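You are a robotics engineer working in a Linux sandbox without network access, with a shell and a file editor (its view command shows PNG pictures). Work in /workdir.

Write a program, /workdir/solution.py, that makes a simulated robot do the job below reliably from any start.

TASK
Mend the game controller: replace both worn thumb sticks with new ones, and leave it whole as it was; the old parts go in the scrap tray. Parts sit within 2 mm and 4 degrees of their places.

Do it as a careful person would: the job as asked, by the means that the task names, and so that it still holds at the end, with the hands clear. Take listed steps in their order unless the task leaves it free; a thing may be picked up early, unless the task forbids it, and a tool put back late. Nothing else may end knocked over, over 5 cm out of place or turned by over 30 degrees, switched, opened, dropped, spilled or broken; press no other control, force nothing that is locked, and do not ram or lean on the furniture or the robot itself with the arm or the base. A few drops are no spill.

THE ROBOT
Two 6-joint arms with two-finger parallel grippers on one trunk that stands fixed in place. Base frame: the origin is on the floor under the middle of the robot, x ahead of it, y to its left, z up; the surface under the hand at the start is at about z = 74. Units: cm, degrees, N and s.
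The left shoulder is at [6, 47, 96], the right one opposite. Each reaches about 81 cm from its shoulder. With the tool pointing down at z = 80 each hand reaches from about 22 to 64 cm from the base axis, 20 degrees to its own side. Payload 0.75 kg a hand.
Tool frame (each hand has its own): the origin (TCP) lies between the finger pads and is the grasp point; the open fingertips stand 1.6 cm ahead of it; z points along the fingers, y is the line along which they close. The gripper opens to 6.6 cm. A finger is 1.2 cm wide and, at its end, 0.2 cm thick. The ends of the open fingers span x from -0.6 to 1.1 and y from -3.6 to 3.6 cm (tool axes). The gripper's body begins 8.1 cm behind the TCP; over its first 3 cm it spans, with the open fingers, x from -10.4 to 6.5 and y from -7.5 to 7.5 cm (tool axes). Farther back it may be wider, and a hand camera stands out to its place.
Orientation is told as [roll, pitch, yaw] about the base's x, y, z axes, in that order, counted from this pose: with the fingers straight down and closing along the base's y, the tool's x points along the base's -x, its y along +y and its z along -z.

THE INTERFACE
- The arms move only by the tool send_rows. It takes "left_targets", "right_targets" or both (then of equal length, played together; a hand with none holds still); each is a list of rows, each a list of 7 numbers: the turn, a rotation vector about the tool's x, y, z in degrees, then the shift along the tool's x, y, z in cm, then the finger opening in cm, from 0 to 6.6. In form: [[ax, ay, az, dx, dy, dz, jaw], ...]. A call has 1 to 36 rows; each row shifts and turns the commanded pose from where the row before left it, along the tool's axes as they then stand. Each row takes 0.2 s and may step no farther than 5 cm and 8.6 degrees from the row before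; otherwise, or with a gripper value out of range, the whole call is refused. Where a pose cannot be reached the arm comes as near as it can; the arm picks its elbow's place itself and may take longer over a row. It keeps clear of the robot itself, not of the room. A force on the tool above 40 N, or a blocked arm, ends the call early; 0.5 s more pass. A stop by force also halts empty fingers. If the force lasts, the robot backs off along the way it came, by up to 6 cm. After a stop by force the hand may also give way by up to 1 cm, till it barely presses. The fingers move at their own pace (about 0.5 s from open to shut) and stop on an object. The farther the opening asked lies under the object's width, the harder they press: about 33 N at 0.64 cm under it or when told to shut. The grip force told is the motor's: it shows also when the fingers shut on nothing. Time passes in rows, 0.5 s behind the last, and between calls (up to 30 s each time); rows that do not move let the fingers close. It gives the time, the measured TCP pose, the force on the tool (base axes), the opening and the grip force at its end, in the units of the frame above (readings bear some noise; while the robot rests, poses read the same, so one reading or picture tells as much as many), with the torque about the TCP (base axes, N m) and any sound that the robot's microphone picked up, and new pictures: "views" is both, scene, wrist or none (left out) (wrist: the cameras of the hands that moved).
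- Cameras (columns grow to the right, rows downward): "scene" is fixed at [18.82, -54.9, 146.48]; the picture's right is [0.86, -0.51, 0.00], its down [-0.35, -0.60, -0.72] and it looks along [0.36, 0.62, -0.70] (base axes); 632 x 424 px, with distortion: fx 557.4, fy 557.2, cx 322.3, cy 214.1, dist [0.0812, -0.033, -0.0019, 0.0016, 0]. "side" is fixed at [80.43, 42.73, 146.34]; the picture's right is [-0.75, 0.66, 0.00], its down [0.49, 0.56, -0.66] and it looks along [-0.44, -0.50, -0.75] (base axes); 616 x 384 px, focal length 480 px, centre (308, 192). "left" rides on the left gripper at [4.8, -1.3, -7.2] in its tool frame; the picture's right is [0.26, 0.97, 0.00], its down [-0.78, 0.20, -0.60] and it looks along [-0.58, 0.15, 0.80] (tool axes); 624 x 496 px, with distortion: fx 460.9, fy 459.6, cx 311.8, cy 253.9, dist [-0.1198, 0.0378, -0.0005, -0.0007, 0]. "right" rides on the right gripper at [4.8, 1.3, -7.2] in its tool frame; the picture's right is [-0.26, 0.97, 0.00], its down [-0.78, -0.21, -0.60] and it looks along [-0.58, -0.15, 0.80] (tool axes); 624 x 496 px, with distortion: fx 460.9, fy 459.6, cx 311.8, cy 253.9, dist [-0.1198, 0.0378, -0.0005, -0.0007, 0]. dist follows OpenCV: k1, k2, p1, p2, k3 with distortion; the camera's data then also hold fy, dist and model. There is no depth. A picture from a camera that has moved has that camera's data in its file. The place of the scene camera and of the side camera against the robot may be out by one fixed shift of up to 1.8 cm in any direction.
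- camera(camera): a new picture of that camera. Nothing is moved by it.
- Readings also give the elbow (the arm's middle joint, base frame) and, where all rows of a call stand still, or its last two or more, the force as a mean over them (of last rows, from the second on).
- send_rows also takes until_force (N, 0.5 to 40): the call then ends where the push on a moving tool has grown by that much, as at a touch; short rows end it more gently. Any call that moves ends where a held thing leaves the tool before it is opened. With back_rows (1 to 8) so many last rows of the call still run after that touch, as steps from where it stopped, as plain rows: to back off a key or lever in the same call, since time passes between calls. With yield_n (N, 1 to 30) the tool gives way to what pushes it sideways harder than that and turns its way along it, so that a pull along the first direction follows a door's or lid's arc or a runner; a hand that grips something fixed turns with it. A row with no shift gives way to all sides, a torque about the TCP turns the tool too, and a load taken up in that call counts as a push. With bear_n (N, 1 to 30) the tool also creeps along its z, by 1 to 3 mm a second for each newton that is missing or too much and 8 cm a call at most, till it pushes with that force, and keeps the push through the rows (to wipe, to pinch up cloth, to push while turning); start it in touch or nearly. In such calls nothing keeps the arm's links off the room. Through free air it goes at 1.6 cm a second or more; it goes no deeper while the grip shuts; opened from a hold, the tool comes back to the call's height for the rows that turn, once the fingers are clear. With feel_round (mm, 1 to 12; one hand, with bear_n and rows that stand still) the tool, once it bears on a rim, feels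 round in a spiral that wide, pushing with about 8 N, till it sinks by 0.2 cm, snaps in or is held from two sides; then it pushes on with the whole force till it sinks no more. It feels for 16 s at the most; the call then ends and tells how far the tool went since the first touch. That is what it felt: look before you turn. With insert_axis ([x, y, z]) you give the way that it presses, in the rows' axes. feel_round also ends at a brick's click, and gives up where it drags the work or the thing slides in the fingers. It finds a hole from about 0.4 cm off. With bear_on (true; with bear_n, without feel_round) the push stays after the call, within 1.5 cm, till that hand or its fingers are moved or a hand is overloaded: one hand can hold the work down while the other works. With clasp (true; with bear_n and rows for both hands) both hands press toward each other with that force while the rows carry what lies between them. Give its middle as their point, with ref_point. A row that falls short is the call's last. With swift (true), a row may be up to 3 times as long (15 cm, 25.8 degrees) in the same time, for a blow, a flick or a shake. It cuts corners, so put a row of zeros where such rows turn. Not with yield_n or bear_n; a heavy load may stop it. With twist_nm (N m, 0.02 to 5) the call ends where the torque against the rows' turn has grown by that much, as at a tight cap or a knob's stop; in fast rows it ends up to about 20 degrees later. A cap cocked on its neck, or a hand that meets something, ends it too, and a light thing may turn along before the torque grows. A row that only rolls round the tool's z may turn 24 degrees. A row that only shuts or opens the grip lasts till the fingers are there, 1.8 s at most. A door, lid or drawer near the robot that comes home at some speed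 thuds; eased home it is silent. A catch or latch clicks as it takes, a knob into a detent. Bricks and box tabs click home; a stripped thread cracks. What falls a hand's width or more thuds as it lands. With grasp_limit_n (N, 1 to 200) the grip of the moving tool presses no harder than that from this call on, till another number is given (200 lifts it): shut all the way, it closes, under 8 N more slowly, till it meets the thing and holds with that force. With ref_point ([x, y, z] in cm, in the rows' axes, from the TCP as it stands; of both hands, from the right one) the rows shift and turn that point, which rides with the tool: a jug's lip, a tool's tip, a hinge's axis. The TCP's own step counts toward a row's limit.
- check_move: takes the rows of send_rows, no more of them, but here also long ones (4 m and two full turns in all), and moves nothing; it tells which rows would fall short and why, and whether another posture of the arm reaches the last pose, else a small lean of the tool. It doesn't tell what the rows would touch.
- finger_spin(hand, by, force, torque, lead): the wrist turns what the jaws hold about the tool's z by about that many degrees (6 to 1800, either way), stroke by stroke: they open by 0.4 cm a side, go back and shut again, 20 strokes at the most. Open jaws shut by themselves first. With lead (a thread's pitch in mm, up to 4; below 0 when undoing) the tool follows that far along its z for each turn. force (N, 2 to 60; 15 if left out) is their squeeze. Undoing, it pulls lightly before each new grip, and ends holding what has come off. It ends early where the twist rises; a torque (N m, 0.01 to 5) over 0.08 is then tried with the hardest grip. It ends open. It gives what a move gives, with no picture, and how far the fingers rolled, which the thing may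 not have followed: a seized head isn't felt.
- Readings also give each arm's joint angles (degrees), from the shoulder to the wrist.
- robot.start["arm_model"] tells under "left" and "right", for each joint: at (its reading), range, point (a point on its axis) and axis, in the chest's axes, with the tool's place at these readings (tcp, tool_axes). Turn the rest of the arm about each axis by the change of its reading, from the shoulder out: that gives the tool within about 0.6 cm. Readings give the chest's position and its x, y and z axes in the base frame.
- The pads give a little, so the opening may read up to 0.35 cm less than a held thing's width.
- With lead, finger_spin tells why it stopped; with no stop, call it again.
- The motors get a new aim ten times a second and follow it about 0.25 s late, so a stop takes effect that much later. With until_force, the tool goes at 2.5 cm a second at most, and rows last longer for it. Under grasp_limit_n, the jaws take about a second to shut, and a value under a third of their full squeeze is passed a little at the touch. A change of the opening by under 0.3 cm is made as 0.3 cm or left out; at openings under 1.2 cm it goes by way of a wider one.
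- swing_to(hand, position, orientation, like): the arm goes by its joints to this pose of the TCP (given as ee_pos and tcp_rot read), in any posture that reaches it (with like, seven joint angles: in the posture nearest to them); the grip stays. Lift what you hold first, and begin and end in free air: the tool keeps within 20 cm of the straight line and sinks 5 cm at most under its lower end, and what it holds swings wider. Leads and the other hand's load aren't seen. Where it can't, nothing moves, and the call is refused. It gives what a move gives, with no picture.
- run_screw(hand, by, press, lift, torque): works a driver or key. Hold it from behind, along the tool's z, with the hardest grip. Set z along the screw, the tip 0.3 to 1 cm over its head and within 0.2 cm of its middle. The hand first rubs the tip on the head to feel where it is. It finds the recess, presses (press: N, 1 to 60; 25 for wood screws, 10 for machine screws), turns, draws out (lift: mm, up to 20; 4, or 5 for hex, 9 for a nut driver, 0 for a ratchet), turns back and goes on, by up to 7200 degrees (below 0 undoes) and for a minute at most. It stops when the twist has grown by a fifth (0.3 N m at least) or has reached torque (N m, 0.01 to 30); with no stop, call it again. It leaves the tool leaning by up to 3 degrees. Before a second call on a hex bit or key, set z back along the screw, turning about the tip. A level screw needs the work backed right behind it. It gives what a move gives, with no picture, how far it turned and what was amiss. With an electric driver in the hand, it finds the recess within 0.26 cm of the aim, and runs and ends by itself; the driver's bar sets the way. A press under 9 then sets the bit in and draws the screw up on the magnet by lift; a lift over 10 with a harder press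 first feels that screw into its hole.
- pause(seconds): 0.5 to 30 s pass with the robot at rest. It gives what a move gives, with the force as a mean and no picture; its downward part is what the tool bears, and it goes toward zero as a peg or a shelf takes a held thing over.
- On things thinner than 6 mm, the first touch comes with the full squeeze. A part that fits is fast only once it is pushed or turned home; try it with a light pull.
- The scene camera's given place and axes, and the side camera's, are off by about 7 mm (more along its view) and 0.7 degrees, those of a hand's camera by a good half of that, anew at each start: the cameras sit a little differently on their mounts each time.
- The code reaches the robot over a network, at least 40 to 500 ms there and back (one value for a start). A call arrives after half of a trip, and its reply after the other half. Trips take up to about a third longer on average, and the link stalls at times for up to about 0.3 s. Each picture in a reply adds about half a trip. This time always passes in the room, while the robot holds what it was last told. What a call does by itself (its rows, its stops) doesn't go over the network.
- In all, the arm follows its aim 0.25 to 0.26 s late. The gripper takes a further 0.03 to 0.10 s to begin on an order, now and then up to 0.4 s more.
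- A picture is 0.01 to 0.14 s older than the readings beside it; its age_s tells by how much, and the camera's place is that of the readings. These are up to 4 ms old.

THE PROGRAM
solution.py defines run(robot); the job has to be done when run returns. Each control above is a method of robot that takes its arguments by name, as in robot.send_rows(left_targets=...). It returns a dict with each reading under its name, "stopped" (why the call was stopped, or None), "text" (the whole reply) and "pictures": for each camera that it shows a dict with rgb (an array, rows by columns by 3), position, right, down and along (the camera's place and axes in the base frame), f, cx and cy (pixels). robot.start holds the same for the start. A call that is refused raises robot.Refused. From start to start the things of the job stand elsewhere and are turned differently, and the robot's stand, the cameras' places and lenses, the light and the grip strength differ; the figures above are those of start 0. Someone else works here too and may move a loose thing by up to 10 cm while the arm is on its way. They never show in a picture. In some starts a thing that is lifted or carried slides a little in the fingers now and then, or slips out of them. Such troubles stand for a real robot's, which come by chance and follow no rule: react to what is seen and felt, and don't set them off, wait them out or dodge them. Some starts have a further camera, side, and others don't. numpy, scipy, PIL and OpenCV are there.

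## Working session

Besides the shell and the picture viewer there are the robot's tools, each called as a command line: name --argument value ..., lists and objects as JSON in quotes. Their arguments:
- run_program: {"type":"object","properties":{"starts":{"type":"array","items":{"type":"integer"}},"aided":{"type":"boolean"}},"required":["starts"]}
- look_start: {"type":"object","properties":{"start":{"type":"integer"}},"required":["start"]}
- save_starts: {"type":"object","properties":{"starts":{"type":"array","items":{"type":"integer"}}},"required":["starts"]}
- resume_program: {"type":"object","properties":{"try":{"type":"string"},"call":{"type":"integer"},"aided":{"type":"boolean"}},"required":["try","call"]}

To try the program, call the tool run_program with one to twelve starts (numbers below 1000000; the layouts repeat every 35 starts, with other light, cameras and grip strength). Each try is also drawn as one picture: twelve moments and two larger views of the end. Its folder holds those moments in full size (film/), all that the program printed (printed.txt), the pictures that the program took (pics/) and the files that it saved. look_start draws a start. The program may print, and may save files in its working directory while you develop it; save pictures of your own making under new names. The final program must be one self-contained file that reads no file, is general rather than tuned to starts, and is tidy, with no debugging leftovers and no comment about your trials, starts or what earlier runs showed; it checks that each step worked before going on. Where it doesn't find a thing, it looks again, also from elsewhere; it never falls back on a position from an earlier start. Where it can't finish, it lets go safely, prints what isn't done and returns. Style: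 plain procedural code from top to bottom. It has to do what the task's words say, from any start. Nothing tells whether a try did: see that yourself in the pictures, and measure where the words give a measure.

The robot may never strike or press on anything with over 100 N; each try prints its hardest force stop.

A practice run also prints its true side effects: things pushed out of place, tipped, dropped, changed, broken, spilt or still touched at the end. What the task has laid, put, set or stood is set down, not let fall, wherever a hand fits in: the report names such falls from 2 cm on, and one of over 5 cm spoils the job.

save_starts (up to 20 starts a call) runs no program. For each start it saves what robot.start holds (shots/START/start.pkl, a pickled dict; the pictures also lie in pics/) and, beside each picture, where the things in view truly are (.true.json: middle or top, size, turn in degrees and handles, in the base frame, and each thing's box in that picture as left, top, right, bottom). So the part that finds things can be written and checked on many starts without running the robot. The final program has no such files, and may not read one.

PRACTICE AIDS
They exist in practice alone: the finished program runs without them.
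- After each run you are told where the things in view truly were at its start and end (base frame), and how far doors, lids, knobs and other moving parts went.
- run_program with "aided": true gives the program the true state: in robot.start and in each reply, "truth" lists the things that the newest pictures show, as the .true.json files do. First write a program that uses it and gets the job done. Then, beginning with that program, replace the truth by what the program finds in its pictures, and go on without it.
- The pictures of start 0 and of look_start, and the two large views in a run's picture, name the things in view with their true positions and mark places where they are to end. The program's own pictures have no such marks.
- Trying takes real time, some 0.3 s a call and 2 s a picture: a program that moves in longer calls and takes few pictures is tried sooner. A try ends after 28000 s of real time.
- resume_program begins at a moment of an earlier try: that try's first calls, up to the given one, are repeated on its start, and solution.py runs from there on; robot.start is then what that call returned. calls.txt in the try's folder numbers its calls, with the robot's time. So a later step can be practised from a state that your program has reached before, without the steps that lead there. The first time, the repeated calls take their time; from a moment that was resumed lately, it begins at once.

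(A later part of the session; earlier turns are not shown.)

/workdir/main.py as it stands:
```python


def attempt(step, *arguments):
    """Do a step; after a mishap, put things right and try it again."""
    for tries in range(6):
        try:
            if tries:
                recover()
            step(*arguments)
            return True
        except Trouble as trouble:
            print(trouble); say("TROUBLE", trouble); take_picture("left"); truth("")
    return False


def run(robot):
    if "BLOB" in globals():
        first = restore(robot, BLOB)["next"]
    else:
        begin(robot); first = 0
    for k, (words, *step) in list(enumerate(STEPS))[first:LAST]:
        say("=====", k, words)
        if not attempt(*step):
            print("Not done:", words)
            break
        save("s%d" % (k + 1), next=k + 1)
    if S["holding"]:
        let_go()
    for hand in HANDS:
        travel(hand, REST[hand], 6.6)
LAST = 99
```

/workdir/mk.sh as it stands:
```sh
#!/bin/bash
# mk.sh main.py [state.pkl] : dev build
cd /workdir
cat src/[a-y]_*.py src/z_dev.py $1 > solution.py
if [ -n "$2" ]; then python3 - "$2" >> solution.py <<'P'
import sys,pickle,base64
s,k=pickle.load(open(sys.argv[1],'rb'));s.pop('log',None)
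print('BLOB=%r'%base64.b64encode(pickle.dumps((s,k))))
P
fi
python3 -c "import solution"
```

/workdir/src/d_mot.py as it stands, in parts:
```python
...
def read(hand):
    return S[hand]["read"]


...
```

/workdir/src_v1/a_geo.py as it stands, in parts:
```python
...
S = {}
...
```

resume_program --try "033_start189" --call 332 --aided true

```text
start 189: the program ran to its end; ended at 754 s after 86 calls; force stops 0; side effects: none; picture: runs/034_start189/film.png
truly, at the start (base frame, cm): game controller middle [48.5, 15.0, 75.1], turned -61.0 degrees; new thumb stick middle [56.5, 27.7, 75.3], turned 156.0 degrees; new thumb stick middle [57.7, 32.8, 75.3], turned -177.0 degrees; controller faceplate middle [50.6, 16.1, 76.1], turned -61.0 degrees; worn thumb stick middle [49.2, 18.0, 76.6], turned -61.0 degrees; worn thumb stick middle [51.5, 14.0, 76.6], turned -61.0 degrees; scrap top [58.8, -12.0, 74.4], turned -90.0 degrees; phone frame middle [42.6, 51.0, 75.4], turned -90.0 degrees; flat battery middle [51.8, 51.0, 75.4], turned -90.0 degrees; large parts rest middle [51.8, 51.0, 74.9], turned -90.0 degrees; scrap tray middle [58.8, -12.0, 75.4], turned -90.0 degrees; phone back shell middle [61.0, 51.0, 75.5], turned -90.0 degrees
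truly, at the end (base frame, cm): game controller middle [47.5, 14.9, 75.1], turned -86.0 degrees; new thumb stick middle [49.8, 12.8, 76.6], turned 94.0 degrees; new thumb stick middle [49.4, 17.4, 76.6], turned -85.0 degrees; stick retainer middle [49.6, 15.1, 75.7], turned -85.0 degrees; controller faceplate middle [49.9, 15.1, 76.1], turned -85.0 degrees; worn thumb stick middle [65.5, 26.5, 75.3], turned -73.0 degrees; worn thumb stick middle [37.2, 17.9, 75.3], turned -86.0 degrees; scrap top [58.8, -12.0, 74.4], turned -90.0 degrees; phone frame middle [42.6, 51.0, 75.4], turned -90.0 degrees; cloth tray middle [51.8, -35.0, 75.1], turned -90.0 degrees; flat battery middle [51.8, 51.0, 75.4], turned -90.0 degrees; large parts rest middle [51.8, 51.0, 74.9], turned -90.0 degrees; phone back shell middle [61.0, 51.0, 75.5], turned -90.0 degrees; scrap tray middle [58.8, -12.0, 75.4], turned -90.0 degrees
```

```bash
cd /workdir && grep -v "miss\|TRUTH game\|TRUTH contr" runs/034_start189/log.txt | cut -c1-170 | awk '/===== 8/{p=1} !p || /HOME|PUSH|FELT/{print}' ; grep -B4 -A3 HOME runs/034_start189/log.txt | cut -c1-170
```

```text
===== 7 put the retainer on
  t=597.4 r (45.79 8.46 74.76 | 20.5 -35.5 yaw 17.0) F [-2.5, -5.6, 19.9] jaw 2.99 lag [-0.93 -2.19 -4.82]
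  t=599.4 l (49.51 14.95 80.04 | -20.1 -0.1 yaw 89.3) F [-0.5, 1.1, 2.0] jaw 4.39 lag [-1.09  0.19 -0.6 ]
  see#1 l board 134/166 (49.42 14.87 73.47 | 0.2 -1.3 yaw -91.4) hand in it (-0.10 0.24 6.56 | -0.7 -20.3 yaw -179.1)
AGAIN new 1
  t=601.7 l (48.79 12.07 79.20 | -19.4 -0.2 yaw 88.2) F [-7.1, 5.1, 1.2] jaw 0.0 lag [-0.78  0.28 -0.31]
  t=604.2 l (49.05 11.85 78.15 | -20.2 -1.2 yaw 87.8) F [1.5, -1.6, 2.8] jaw 0.0 lag [-0.79  0.74 -0.7 ]
  t=606.7 l (48.88 12.03 77.75 | -19.9 -0.9 yaw 88.3) F [-1.6, 1.1, 2.5] jaw 0.0 lag [-0.66  0.69 -0.44]
  t=608.0 l (48.91 12.02 77.57 | -20.0 -1.0 yaw 88.2) F [-7.5, 4.0, 6.9] jaw 0.0 lag [-0.7   0.7  -0.76]
  t=609.2 l (48.90 12.03 77.57 | -20.0 -0.9 yaw 88.2) F [-3.4, 2.1, 3.8] jaw 0.0 lag [-0.68  0.69 -0.44]
  t=610.7 l (48.90 12.04 77.57 | -20.0 -0.9 yaw 88.3) F [-0.3, -0.6, 6.2] jaw 0.0 lag [-0.99  0.93 -1.1 ]
   PUSH [-0.3, -0.6, 6.2] 1
  t=612.2 l (48.89 12.07 77.53 | -20.1 -0.6 yaw 88.3) F [-1.2, 0.9, 9.2] jaw 0.0 lag [-1.3   1.15 -1.72]
   PUSH [-1.2, 0.9, 9.2] 1
  t=613.8 l (48.87 12.09 77.41 | -20.0 -0.5 yaw 88.4) F [-0.5, 1.3, 13.5] jaw 0.0 lag [-1.59  1.37 -2.26] heard: snap
   PUSH [-0.5, 1.3, 13.5] 2
  t=615.3 l (48.90 12.08 77.41 | -20.0 -0.5 yaw 88.4) F [-3.0, 1.1, 16.1] jaw 0.0 lag [-1.93  1.63 -2.92]
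   PUSH [-3.0, 1.1, 16.1] 2
  t=616.8 l (48.91 12.08 77.40 | -20.1 -0.6 yaw 88.3) F [2.3, -2.1, 22.0] jaw 0.0 lag [-2.25  1.88 -3.56]
   PUSH [2.3, -2.1, 22.0] 2
  t=618.3 l (48.91 12.08 77.39 | -20.1 -0.6 yaw 88.3) F [-2.9, 1.9, 26.3] jaw 0.0 lag [-2.56  2.13 -4.21]
   PUSH [-2.9, 1.9, 26.3] 2
  t=619.8 l (48.91 12.08 77.39 | -20.0 -0.5 yaw 88.4) F [-3.9, 2.6, 29.0] jaw 0.0 lag [-2.87  2.38 -4.87]
   PUSH [-3.9, 2.6, 29.0] 2
  t=621.3 l (48.91 12.09 77.39 | -19.9 -0.4 yaw 88.5) F [-7.4, 4.9, 32.6] jaw 0.0 lag [-3.18  2.61 -5.53]
   PUSH [-7.4, 4.9, 32.6] 2
  t=622.8 l (48.91 12.08 77.42 | -20.0 -0.4 yaw 88.4) F [-0.3, 0.2, 5.0] jaw 0.0 lag [-0.81  0.73 -0.53]
   TRUTH new thumb stick [49.6, 12.8, 76.6] 94.0 1 [75.3, 77.9]
   TRUTH new thumb stick [49.3, 17.3, 76.6] -86.0 1 [75.3, 77.9]
   TRUTH stick retainer [49.5, 15.0, 75.9] -86.0 1 [75.4, 76.3]
  t=624.9 l (49.02 12.19 80.62 | -19.8 -0.8 yaw 88.4) F [0.1, 0.3, -3.7] jaw 0.0 lag [-0.26 -0.04  1.11]
  t=626.8 l (49.64 14.60 80.37 | -20.4 -1.7 yaw 88.3) F [2.3, -0.7, 2.6] jaw 4.42 lag [-1.1   0.69 -0.87]
  see#2 l board 147/181 (49.49 14.85 73.52 | 0.1 -1.4 yaw -91.6) hand in it (0.22 0.32 6.84 | 0.9 -20.5 yaw -179.9)
AGAIN new 2
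  t=629.1 l (49.14 16.61 79.55 | -20.1 0.4 yaw 88.6) F [0.6, -0.7, 2.6] jaw 0.0 lag [-1.05  0.64 -0.69]
  t=631.8 l (48.95 16.52 77.96 | -20.2 0.8 yaw 88.1) F [0.8, -1.7, 2.7] jaw 0.0 lag [-0.9   0.79 -0.68]
  t=633.1 l (49.03 16.57 77.53 | -20.2 0.7 yaw 88.3) F [1.4, -0.7, 3.4] jaw 0.0 lag [-0.98  0.74 -0.75]
  t=634.4 l (49.05 16.59 77.46 | -20.3 0.6 yaw 88.4) F [-4.3, 2.7, 10.2] jaw 0.0 lag [-1.01  0.72 -1.19]
  t=635.7 l (49.05 16.58 77.46 | -20.4 0.6 yaw 88.4) F [-0.8, 0.1, 7.2] jaw 0.0 lag [-1.01  0.72 -0.76]
  t=637.3 l (49.06 16.57 77.45 | -20.6 0.4 yaw 88.6) F [2.8, -1.4, 10.5] jaw 0.0 lag [-1.33  0.95 -1.34]
   PUSH [2.8, -1.4, 10.5] 2
  t=638.8 l (49.05 16.58 77.45 | -20.6 0.5 yaw 88.5) F [-0.5, 0.5, 11.6] jaw 0.0 lag [-1.63  1.16 -1.93]
   PUSH [-0.5, 0.5, 11.6] 2
  t=640.3 l (49.05 16.58 77.44 | -20.5 0.6 yaw 88.5) F [-2.8, 2.4, 16.2] jaw 0.0 lag [-1.96  1.37 -2.53]
   PUSH [-2.8, 2.4, 16.2] 2
  t=641.8 l (49.05 16.59 77.43 | -20.5 0.9 yaw 88.5) F [-4.0, 2.5, 19.8] jaw 0.0 lag [-2.27  1.57 -3.12]
   PUSH [-4.0, 2.5, 19.8] 2
  t=643.4 l (49.07 16.59 77.41 | -20.5 0.8 yaw 88.5) F [-1.1, 0.4, 23.8] jaw 0.0 lag [-2.61  1.79 -3.69]
   PUSH [-1.1, 0.4, 23.8] 2
  t=644.9 l (49.10 16.56 77.38 | -20.5 0.7 yaw 88.5) F [1.4, -0.3, 29.9] jaw 0.0 lag [-2.95  2.03 -4.26]
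   PUSH [1.4, -0.3, 29.9] 2
  t=646.4 l (49.10 16.57 77.39 | -20.4 0.8 yaw 88.5) F [-6.4, 3.4, 30.7] jaw 0.0 lag [-3.27  2.23 -4.86]
   PUSH [-6.4, 3.4, 30.7] 2
  t=648.0 l (49.11 16.56 77.39 | -20.4 0.8 yaw 88.5) F [-8.2, 5.4, 36.9] jaw 0.0 lag [-3.59  2.46 -5.46]
   PUSH [-8.2, 5.4, 36.9] 2
  t=649.5 l (49.11 16.53 77.43 | -20.5 0.8 yaw 88.5) F [1.7, -1.5, 5.5] jaw 0.0 lag [-0.84  0.62 -0.29]
   TRUTH new thumb stick [49.7, 12.7, 76.6] 93.0 1 [75.3, 77.9]
   TRUTH new thumb stick [49.4, 17.3, 76.6] -86.0 1 [75.3, 77.9]
   TRUTH stick retainer [49.6, 15.0, 75.9] -86.0 1 [75.4, 76.3]
  t=651.6 l (48.92 16.66 80.50 | -20.3 1.0 yaw 88.4) F [-0.4, 0.9, -4.1] jaw 0.0 lag [-0.2   0.16  1.04]
  t=653.5 l (49.06 14.87 79.84 | -20.1 0.9 yaw 88.3) F [-2.6, 2.4, 1.9] jaw 4.39 lag [-0.78  0.37 -0.49]
  see#3 l board 120/152 118/152 118/152 (49.37 14.74 73.53 | -0.3 0.0 yaw -92.1) hand in it (-0.08 -0.32 6.31 | -0.1 -19.8 yaw -179.6)
AGAIN retainer
  t=656.1 l (49.19 14.77 77.89 | -20.2 0.6 yaw 87.9) F [1.4, -1.0, 3.4] jaw 2.99 lag [-1.23  0.45 -0.75]
  t=658.6 l (48.96 14.58 76.21 | -20.3 0.7 yaw 87.8) F [-0.1, -0.7, 1.6] jaw 2.99 lag [-0.92  0.87 -0.67]
  t=659.9 l (48.97 14.59 75.92 | -20.4 0.8 yaw 88.0) F [-1.7, 1.4, 5.6] jaw 3.02 lag [-0.93  0.85 -0.88]
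  t=661.2 l (49.05 14.56 75.86 | -20.6 0.6 yaw 87.9) F [-4.1, 2.9, 9.5] jaw 3.04 lag [-1.01  0.88 -1.32]
  t=662.5 l (49.05 14.56 75.86 | -20.6 0.6 yaw 88.0) F [0.0, -0.2, 7.0] jaw 3.04 lag [-1.01  0.88 -0.88]
  t=664.1 l (49.01 14.58 75.85 | -20.8 0.9 yaw 88.1) F [-4.7, 1.6, 8.7] jaw 3.02 lag [-1.3   1.09 -1.49]
   PUSH [-4.7, 1.6, 8.7] 2
  t=665.6 l (49.01 14.58 75.82 | -20.8 0.9 yaw 88.2) F [-0.3, -0.1, 12.2] jaw 3.02 lag [-1.63  1.33 -2.08]
   PUSH [-0.3, -0.1, 12.2] 2
  t=667.1 l (48.99 14.59 75.74 | -20.7 1.2 yaw 88.1) F [-4.5, 2.8, 17.3] jaw 3.02 lag [-1.93  1.56 -2.62] heard: snap
   PUSH [-4.5, 2.8, 17.3] 3
  t=668.6 l (48.99 14.57 75.75 | -20.8 1.2 yaw 88.0) F [0.0, -1.0, 4.6] jaw 3.02 lag [-0.69  0.67 -0.27]
   TRUTH new thumb stick [49.7, 12.7, 76.6] 93.0 1 [75.3, 77.9]
   TRUTH new thumb stick [49.5, 17.3, 76.6] -86.0 1 [75.3, 77.9]
   TRUTH stick retainer [49.6, 15.0, 75.7] -86.0 1 [75.3, 76.2]
  t=670.7 l (49.06 14.94 78.68 | -19.9 1.0 yaw 88.0) F [0.3, 0.9, -2.7] jaw 2.99 lag [-0.2   0.05  1.21]
SAVED s8 t 670.7
   FELT (0.06 0.02 -0.09 | 0.8 0.9 yaw -0.1) 3
   PUSH [4.8, -4.1, 11.1] 3
   PUSH [-2.0, 0.4, 12.2] 3
   PUSH [-3.1, 1.8, 17.5] 4
   HOME (-0.31 -0.17 4.49 | 0.3 -20.2 yaw -179.8)
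  t=732.6 l (49.43 14.97 75.77 | -20.9 -0.1 yaw 88.6) F [8.1, -4.2, -4.1] jaw 6.6 lag [-0.65 -0.05  1.03]
      miss [ 0.04  0.21 -0.16] sag [-0.21 -1.46  2.33  0.41 -0.83 -0.39]
  t=734.9 l (49.22 15.09 79.41 | -20.4 0.5 yaw 88.1) F [-0.9, 0.2, -4.1] jaw 6.6 lag [-0.21 -0.25  1.26]
      miss [-0.18  0.33 -0.22] sag [-0.28 -1.43  2.12  0.34 -0.87 -0.46]
   HOME (-0.31 -0.17 4.49 | 0.3 -20.2 yaw -179.8)
  t=736.9 l (49.11 15.07 79.90 | -20.1 1.4 yaw 88.3) F [-3.6, 2.2, 2.4] jaw 6.6 lag [-0.81 -0.03 -0.53]
      miss [-0.26  0.29 -0.13] sag [-0.37 -1.35  2.12  0.34 -0.99 -0.43]
  see#13 l controller 228/229 (49.70 14.88 73.44 | 1.1 -2.7 yaw -91.6) hand in it (-0.31 -0.29 6.47 | -3.4 -21.3 yaw -179.6)
```

```bash
cd /workdir && ./mk.sh main.py && cat > sm.py <<'E'
# per-step one-line summary of runs
import sys,re,glob
for d in sorted(sum((glob.glob(g) for g in sys.argv[1:]),[])):
    txt=open(d+'/log.txt').read();L=txt.split('=====')[1:];out=[]
    for s in L:
        k=s.split()[0];c=lambda w:len(re.findall(w,s))
        o=k+':'+''.join('%s%d'%(a,c(w)) for a,w in (('s','\nSHIFT'),('u','  UP '),('p','  PASS '),('o','  OFF '),('f','  FELT '),('h','  PUSH '),('T','TROUBLE'),('R','out of reach'),('X',r'stopped(?!.*it sank)'),('A','AGAIN')) if c(w))
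        if int(k)>4 and c('heard.*pop'): o+='POP'
        fits=[max(int(a)/max(int(b),50) for a,b in re.findall(r'(\d+)/(\d+)',l)) for l in s.split('\n') if 'see#' in l]
        if k!='0' and sum(f<.62 for f in fits): o+='v%d'%sum(f<.62 for f in fits)
        F=[max(abs(float(x)) for x in m.split(',')) for m in re.findall(r'l \(.*F \[(.*?)\]',s)]
        if F and max(F)>25: o+='F%d'%max(F)
        out.append(o)
    print(d[5:],*[o for o in out if o[-1]!=':'],'| caught',len(re.findall('snap',' '.join(re.findall(r'^  t=.*(heard.*)',txt,re.M))))-len(re.findall('pop',' '.join(re.findall(r'^  t=.*(heard.*)',txt,re.M)))))
E
```

```text
(no output)
```

run_program --starts '[113,120,121,122,123,124]' --aided true

```text
start 113: the program ran to its end; ended at 874 s after 421 calls; force stops 2, the hardest at 42 N; side effects: none; picture: runs/035_start113/film.png
truly, at the start (base frame, cm): game controller middle [35.2, -8.8, 75.1], turned -101.0 degrees; new thumb stick middle [44.9, 24.3, 75.3], turned -42.0 degrees; new thumb stick middle [44.5, 17.4, 75.3], turned -122.0 degrees; stick retainer middle [37.2, -9.2, 75.7], turned -101.0 degrees; controller faceplate middle [37.5, -9.3, 76.1], turned -101.0 degrees; worn thumb stick middle [37.7, -7.0, 76.6], turned -101.0 degrees; worn thumb stick middle [36.8, -11.5, 76.6], turned -101.0 degrees; scrap top [43.8, -27.0, 74.4], turned -90.0 degrees; scrap tray middle [43.8, -27.0, 75.4], turned -90.0 degrees; phone frame middle [27.6, 36.0, 75.4], turned -90.0 degrees; controller leaflet middle [62.8, 7.4, 87.3], turned -87.0 degrees; flat battery middle [36.8, 36.0, 75.4], turned -90.0 degrees; large parts rest middle [36.8, 36.0, 74.9], turned -90.0 degrees
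truly, at the end (base frame, cm): game controller middle [38.2, 0.0, 75.1], turned -104.0 degrees; new thumb stick middle [40.8, 1.8, 76.7], turned -105.0 degrees; new thumb stick middle [39.7, -2.7, 76.7], turned -103.0 degrees; stick retainer middle [40.3, -0.5, 75.8], turned -101.0 degrees; controller faceplate middle [35.4, 7.4, 75.7], turned -117.0 degrees; worn thumb stick middle [45.4, 9.2, 75.3], turned -107.0 degrees; worn thumb stick middle [27.1, 4.9, 75.3], turned -108.0 degrees; scrap top [43.8, -27.0, 74.4], turned -90.0 degrees; flat battery middle [36.8, 36.0, 75.4], turned -90.0 degrees; phone frame middle [27.6, 36.0, 75.4], turned -90.0 degrees; large parts rest middle [36.8, 36.0, 74.9], turned -90.0 degrees; phone back shell middle [46.0, 36.0, 75.5], turned -90.0 degrees; scrap tray middle [43.8, -27.0, 75.4], turned -90.0 degrees; cloth tray middle [36.8, -50.0, 75.1], turned -90.0 degrees; phone leaflet middle [64.7, 56.5, 87.3], turned -90.0 degrees; controller leaflet middle [62.8, 7.4, 87.3], turned -87.0 degrees
the plate slipped out of the fingers
the plate does not snap in
the plate does not snap in
the plate is not where it was
the plate is not where it was
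the plate is not where it was
Not done: put the plate on

start 120: the program ran to its end; ended at 775 s after 384 calls; force stops 0; side effects: none; picture: runs/035_start120/film.png
truly, at the start (base frame, cm): game controller middle [35.0, 3.3, 75.1], turned -27.0 degrees; new thumb stick middle [42.0, 27.2, 75.3], turned -32.0 degrees; new thumb stick middle [41.2, -10.5, 75.3], turned 172.0 degrees; stick retainer middle [36.0, 5.2, 75.7], turned -27.0 degrees; controller faceplate middle [36.1, 5.5, 76.1], turned -27.0 degrees; worn thumb stick middle [33.9, 6.2, 76.6], turned -27.0 degrees; worn thumb stick middle [38.0, 4.1, 76.6], turned -27.0 degrees; scrap top [43.8, -22.0, 74.4], turned -90.0 degrees; scrap tray middle [43.8, -22.0, 75.4], turned -90.0 degrees; flat battery middle [36.8, 41.0, 75.4], turned -90.0 degrees; large parts rest middle [36.8, 41.0, 74.9], turned -90.0 degrees; phone back shell middle [46.0, 41.0, 75.5], turned -90.0 degrees; phone frame middle [27.6, 41.0, 75.4], turned -90.0 degrees; controller leaflet middle [64.0, -1.8, 87.3], turned -87.0 degrees
truly, at the end (base frame, cm): game controller middle [34.8, 3.9, 75.1], turned -26.0 degrees; new thumb stick middle [37.8, 4.8, 76.6], turned 154.0 degrees; new thumb stick middle [33.7, 6.8, 76.6], turned -26.0 degrees; stick retainer middle [35.8, 5.8, 75.7], turned -26.0 degrees; controller faceplate middle [35.9, 6.1, 76.1], turned -26.0 degrees; worn thumb stick middle [46.0, -23.9, 75.7], turned -90.0 degrees; worn thumb stick middle [41.9, -19.7, 75.7], turned 180.0 degrees; scrap top [43.8, -22.0, 74.4], turned -90.0 degrees; flat battery middle [36.8, 41.0, 75.4], turned -90.0 degrees; phone frame middle [27.6, 41.0, 75.4], turned -90.0 degrees;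 large parts rest middle [36.8, 41.0, 74.9], turned -90.0 degrees; cloth tray middle [36.8, -45.0, 75.1], turned -90.0 degrees; phone back shell middle [46.0, 41.0, 75.5], turned -90.0 degrees; scrap tray middle [43.8, -22.0, 75.4], turned -90.0 degrees; phone leaflet middle [64.7, 61.5, 87.3], turned -90.0 degrees
the plate slipped out of the fingers

start 121: the program ran to its end; ended at 767 s after 363 calls; force stops 0; side effects: none; picture: runs/035_start121/film.png
truly, at the start (base frame, cm): game controller middle [36.2, 24.3, 75.1], turned -80.0 degrees; new thumb stick middle [43.1, 11.8, 75.3], turned -132.0 degrees; new thumb stick middle [48.8, 7.1, 75.3], turned -125.0 degrees; stick retainer middle [38.3, 24.7, 75.7], turned -80.0 degrees; controller faceplate middle [38.6, 24.7, 76.1], turned -80.0 degrees; worn thumb stick middle [37.9, 26.9, 76.6], turned -80.0 degrees; worn thumb stick middle [38.7, 22.4, 76.6], turned -80.0 degrees; scrap top [53.8, -12.0, 74.4], turned -90.0 degrees; scrap tray middle [53.8, -12.0, 75.4], turned -90.0 degrees; phone frame middle [37.6, 51.0, 75.4], turned -90.0 degrees; flat battery middle [46.8, 51.0, 75.4], turned -90.0 degrees; large parts rest middle [46.8, 51.0, 74.9], turned -90.0 degrees; phone back shell middle [56.0, 51.0, 75.5], turned -90.0 degrees; cloth tray middle [46.8, -35.0, 75.1], turned -90.0 degrees
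truly, at the end (base frame, cm): game controller middle [37.0, 24.9, 75.1], turned -80.0 degrees; new thumb stick middle [38.6, 27.5, 76.6], turned -79.0 degrees; new thumb stick middle [39.4, 23.0, 76.6], turned -79.0 degrees; stick retainer middle [39.0, 25.2, 75.7], turned -79.0 degrees; controller faceplate middle [39.3, 25.3, 76.1], turned -80.0 degrees; worn thumb stick middle [52.2, -8.8, 75.7], turned -45.0 degrees; worn thumb stick middle [55.7, -13.8, 75.7], turned 180.0 degrees; scrap top [53.9, -11.9, 74.4], turned -90.0 degrees; cloth tray middle [46.8, -35.0, 75.1], turned -90.0 degrees; phone frame middle [37.6, 51.0, 75.4], turned -90.0 degrees; flat battery middle [46.8, 51.0, 75.4], turned -90.0 degrees; large parts rest middle [46.8, 51.0, 74.9], turned -90.0 degrees; phone back shell middle [56.0, 51.0, 75.5], turned -90.0 degrees; scrap tray middle [53.9, -11.9, 75.4], turned -90.0 degrees

start 122: the program ran to its end; ended at 740 s after 426 calls; force stops 0; side effects: none; picture: runs/035_start122/film.png
truly, at the start (base frame, cm): game controller middle [44.2, 1.4, 75.1], turned -26.0 degrees; new thumb stick middle [44.9, 13.1, 75.3], turned 59.0 degrees; new thumb stick middle [44.3, 26.9, 75.3], turned 114.0 degrees; stick retainer middle [45.2, 3.3, 75.7], turned -26.0 degrees; controller faceplate middle [45.3, 3.6, 76.1], turned -26.0 degrees; worn thumb stick middle [43.1, 4.3, 76.6], turned -26.0 degrees; worn thumb stick middle [47.2, 2.3, 76.6], turned -26.0 degrees; scrap top [48.8, -22.0, 74.4], turned -90.0 degrees; scrap tray middle [48.8, -22.0, 75.4], turned -90.0 degrees; phone frame middle [32.6, 41.0, 75.4], turned -90.0 degrees; flat battery middle [41.8, 41.0, 75.4], turned -90.0 degrees; large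 parts rest middle [41.8, 41.0, 74.9], turned -90.0 degrees; phone back shell middle [51.0, 41.0, 75.5], turned -90.0 degrees; cloth tray middle [41.8, -45.0, 75.1], turned -90.0 degrees; controller leaflet middle [73.5, -4.7, 87.3], turned -83.0 degrees
truly, at the end (base frame, cm): game controller middle [46.2, 2.0, 75.1], turned -24.0 degrees; new thumb stick middle [49.2, 3.0, 76.6], turned 156.0 degrees; new thumb stick middle [45.0, 4.8, 76.6], turned 157.0 degrees; stick retainer middle [47.1, 3.9, 75.7], turned -23.0 degrees; controller faceplate middle [47.2, 4.2, 76.1], turned -24.0 degrees; worn thumb stick middle [46.7, -23.6, 75.7], turned -89.0 degrees; worn thumb stick middle [51.3, -19.1, 75.7], turned -175.0 degrees; scrap top [48.9, -21.9, 74.4], turned -90.0 degrees; phone frame middle [32.6, 41.0, 75.4], turned -90.0 degrees; flat battery middle [41.8, 41.0, 75.4], turned -90.0 degrees; cloth tray middle [41.8, -45.0, 75.1], turned -90.0 degrees; large parts rest middle [41.8, 41.0, 74.9], turned -90.0 degrees; phone back shell middle [51.0, 41.0, 75.5], turned -90.0 degrees; scrap tray middle [48.9, -21.9, 75.4], turned -90.0 degrees
the new 2 is not where it was

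start 123: the program ran to its end; ended at 737 s after 395 calls; force stops 0; side effects: none; picture: runs/035_start123/film.png
truly, at the start (base frame, cm): game controller middle [34.7, 8.3, 75.1], turned -38.0 degrees; new thumb stick middle [46.1, 27.5, 75.3], turned -154.0 degrees; new thumb stick middle [48.1, 36.4, 75.3], turned 129.0 degrees; stick retainer middle [36.0, 10.0, 75.7], turned -38.0 degrees; controller faceplate middle [36.2, 10.2, 76.1], turned -38.0 degrees; worn thumb stick middle [34.2, 11.4, 76.6], turned -38.0 degrees; worn thumb stick middle [37.8, 8.6, 76.6], turned -38.0 degrees; scrap top [43.8, -12.0, 74.4], turned -90.0 degrees; scrap tray middle [43.8, -12.0, 75.4], turned -90.0 degrees; flat battery middle [36.8, 51.0, 75.4], turned -90.0 degrees; large parts rest middle [36.8, 51.0, 74.9], turned -90.0 degrees; phone back shell middle [46.0, 51.0, 75.5], turned -90.0 degrees; phone frame middle [27.6, 51.0, 75.4], turned -90.0 degrees; controller leaflet middle [65.4, 6.6, 87.3], turned -87.0 degrees; cloth tray middle [36.8, -35.0, 75.1], turned -90.0 degrees
truly, at the end (base frame, cm): game controller middle [34.1, 8.6, 75.1], turned -37.0 degrees; new thumb stick middle [33.5, 11.7, 76.6], turned -36.0 degrees; new thumb stick middle [37.2, 8.9, 76.6], turned -37.0 degrees; stick retainer middle [35.4, 10.3, 75.7], turned -37.0 degrees; controller faceplate middle [35.6, 10.6, 76.1], turned -37.0 degrees; worn thumb stick middle [46.4, -13.5, 75.7], turned -134.0 degrees; worn thumb stick middle [41.6, -9.3, 75.7], turned -45.0 degrees; scrap top [44.1, -11.8, 74.4], turned -90.0 degrees; cloth tray middle [36.8, -35.0, 75.1], turned -90.0 degrees; flat battery middle [36.8, 51.0, 75.4], turned -90.0 degrees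; phone frame middle [27.6, 51.0, 75.4], turned -90.0 degrees; large parts rest middle [36.8, 51.0, 74.9], turned -90.0 degrees; phone back shell middle [46.0, 51.0, 75.5], turned -90.0 degrees; scrap tray middle [44.1, -11.8, 75.4], turned -90.0 degrees

start 124: the program ran to its end; ended at 687 s after 405 calls; force stops 0; side effects: none; picture: runs/035_start124/film.png
truly, at the start (base frame, cm): game controller middle [44.9, 17.4, 75.1], turned -84.0 degrees; new thumb stick middle [34.6, 10.7, 75.3], turned 54.0 degrees; new thumb stick middle [30.1, 21.2, 75.3], turned -5.0 degrees; stick retainer middle [47.0, 17.7, 75.7], turned -84.0 degrees; controller faceplate middle [47.3, 17.7, 76.1], turned -84.0 degrees; worn thumb stick middle [46.7, 20.0, 76.6], turned -84.0 degrees; worn thumb stick middle [47.2, 15.4, 76.6], turned -84.0 degrees; scrap top [43.8, -7.0, 74.4], turned -90.0 degrees; scrap tray middle [43.8, -7.0, 75.4], turned -90.0 degrees; controller leaflet middle [68.0, 18.1, 87.3], turned -75.0 degrees; phone back shell middle [46.0, 56.0, 75.5], turned -90.0 degrees; flat battery middle [36.8, 56.0, 75.4], turned -90.0 degrees; large parts rest middle [36.8, 56.0, 74.9], turned -90.0 degrees; cloth tray middle [36.8, -30.0, 75.1], turned -90.0 degrees
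truly, at the end (base frame, cm): game controller middle [45.0, 17.6, 75.1], turned -83.0 degrees; new thumb stick middle [47.4, 15.6, 76.6], turned 97.0 degrees; new thumb stick middle [46.8, 20.1, 76.6], turned 98.0 degrees; stick retainer middle [47.1, 17.8, 75.7], turned -82.0 degrees; controller faceplate middle [47.4, 17.9, 76.1], turned -83.0 degrees; worn thumb stick middle [45.9, -4.5, 75.7], turned -135.0 degrees; worn thumb stick middle [41.4, -5.0, 75.7], turned -90.0 degrees; scrap top [43.8, -7.0, 74.4], turned -90.0 degrees; cloth tray middle [36.8, -30.0, 75.1], turned -90.0 degrees; flat battery middle [36.8, 56.0, 75.4], turned -90.0 degrees; phone frame middle [27.6, 56.0, 75.4], turned -90.0 degrees; large parts rest middle [36.8, 56.0, 74.9], turned -90.0 degrees; phone back shell middle [46.0, 56.0, 75.5], turned -90.0 degrees; scrap tray middle [43.8, -7.0, 75.4], turned -90.0 degrees; controller leaflet middle [68.0, 18.1, 87.3], turned -75.0 degrees
```

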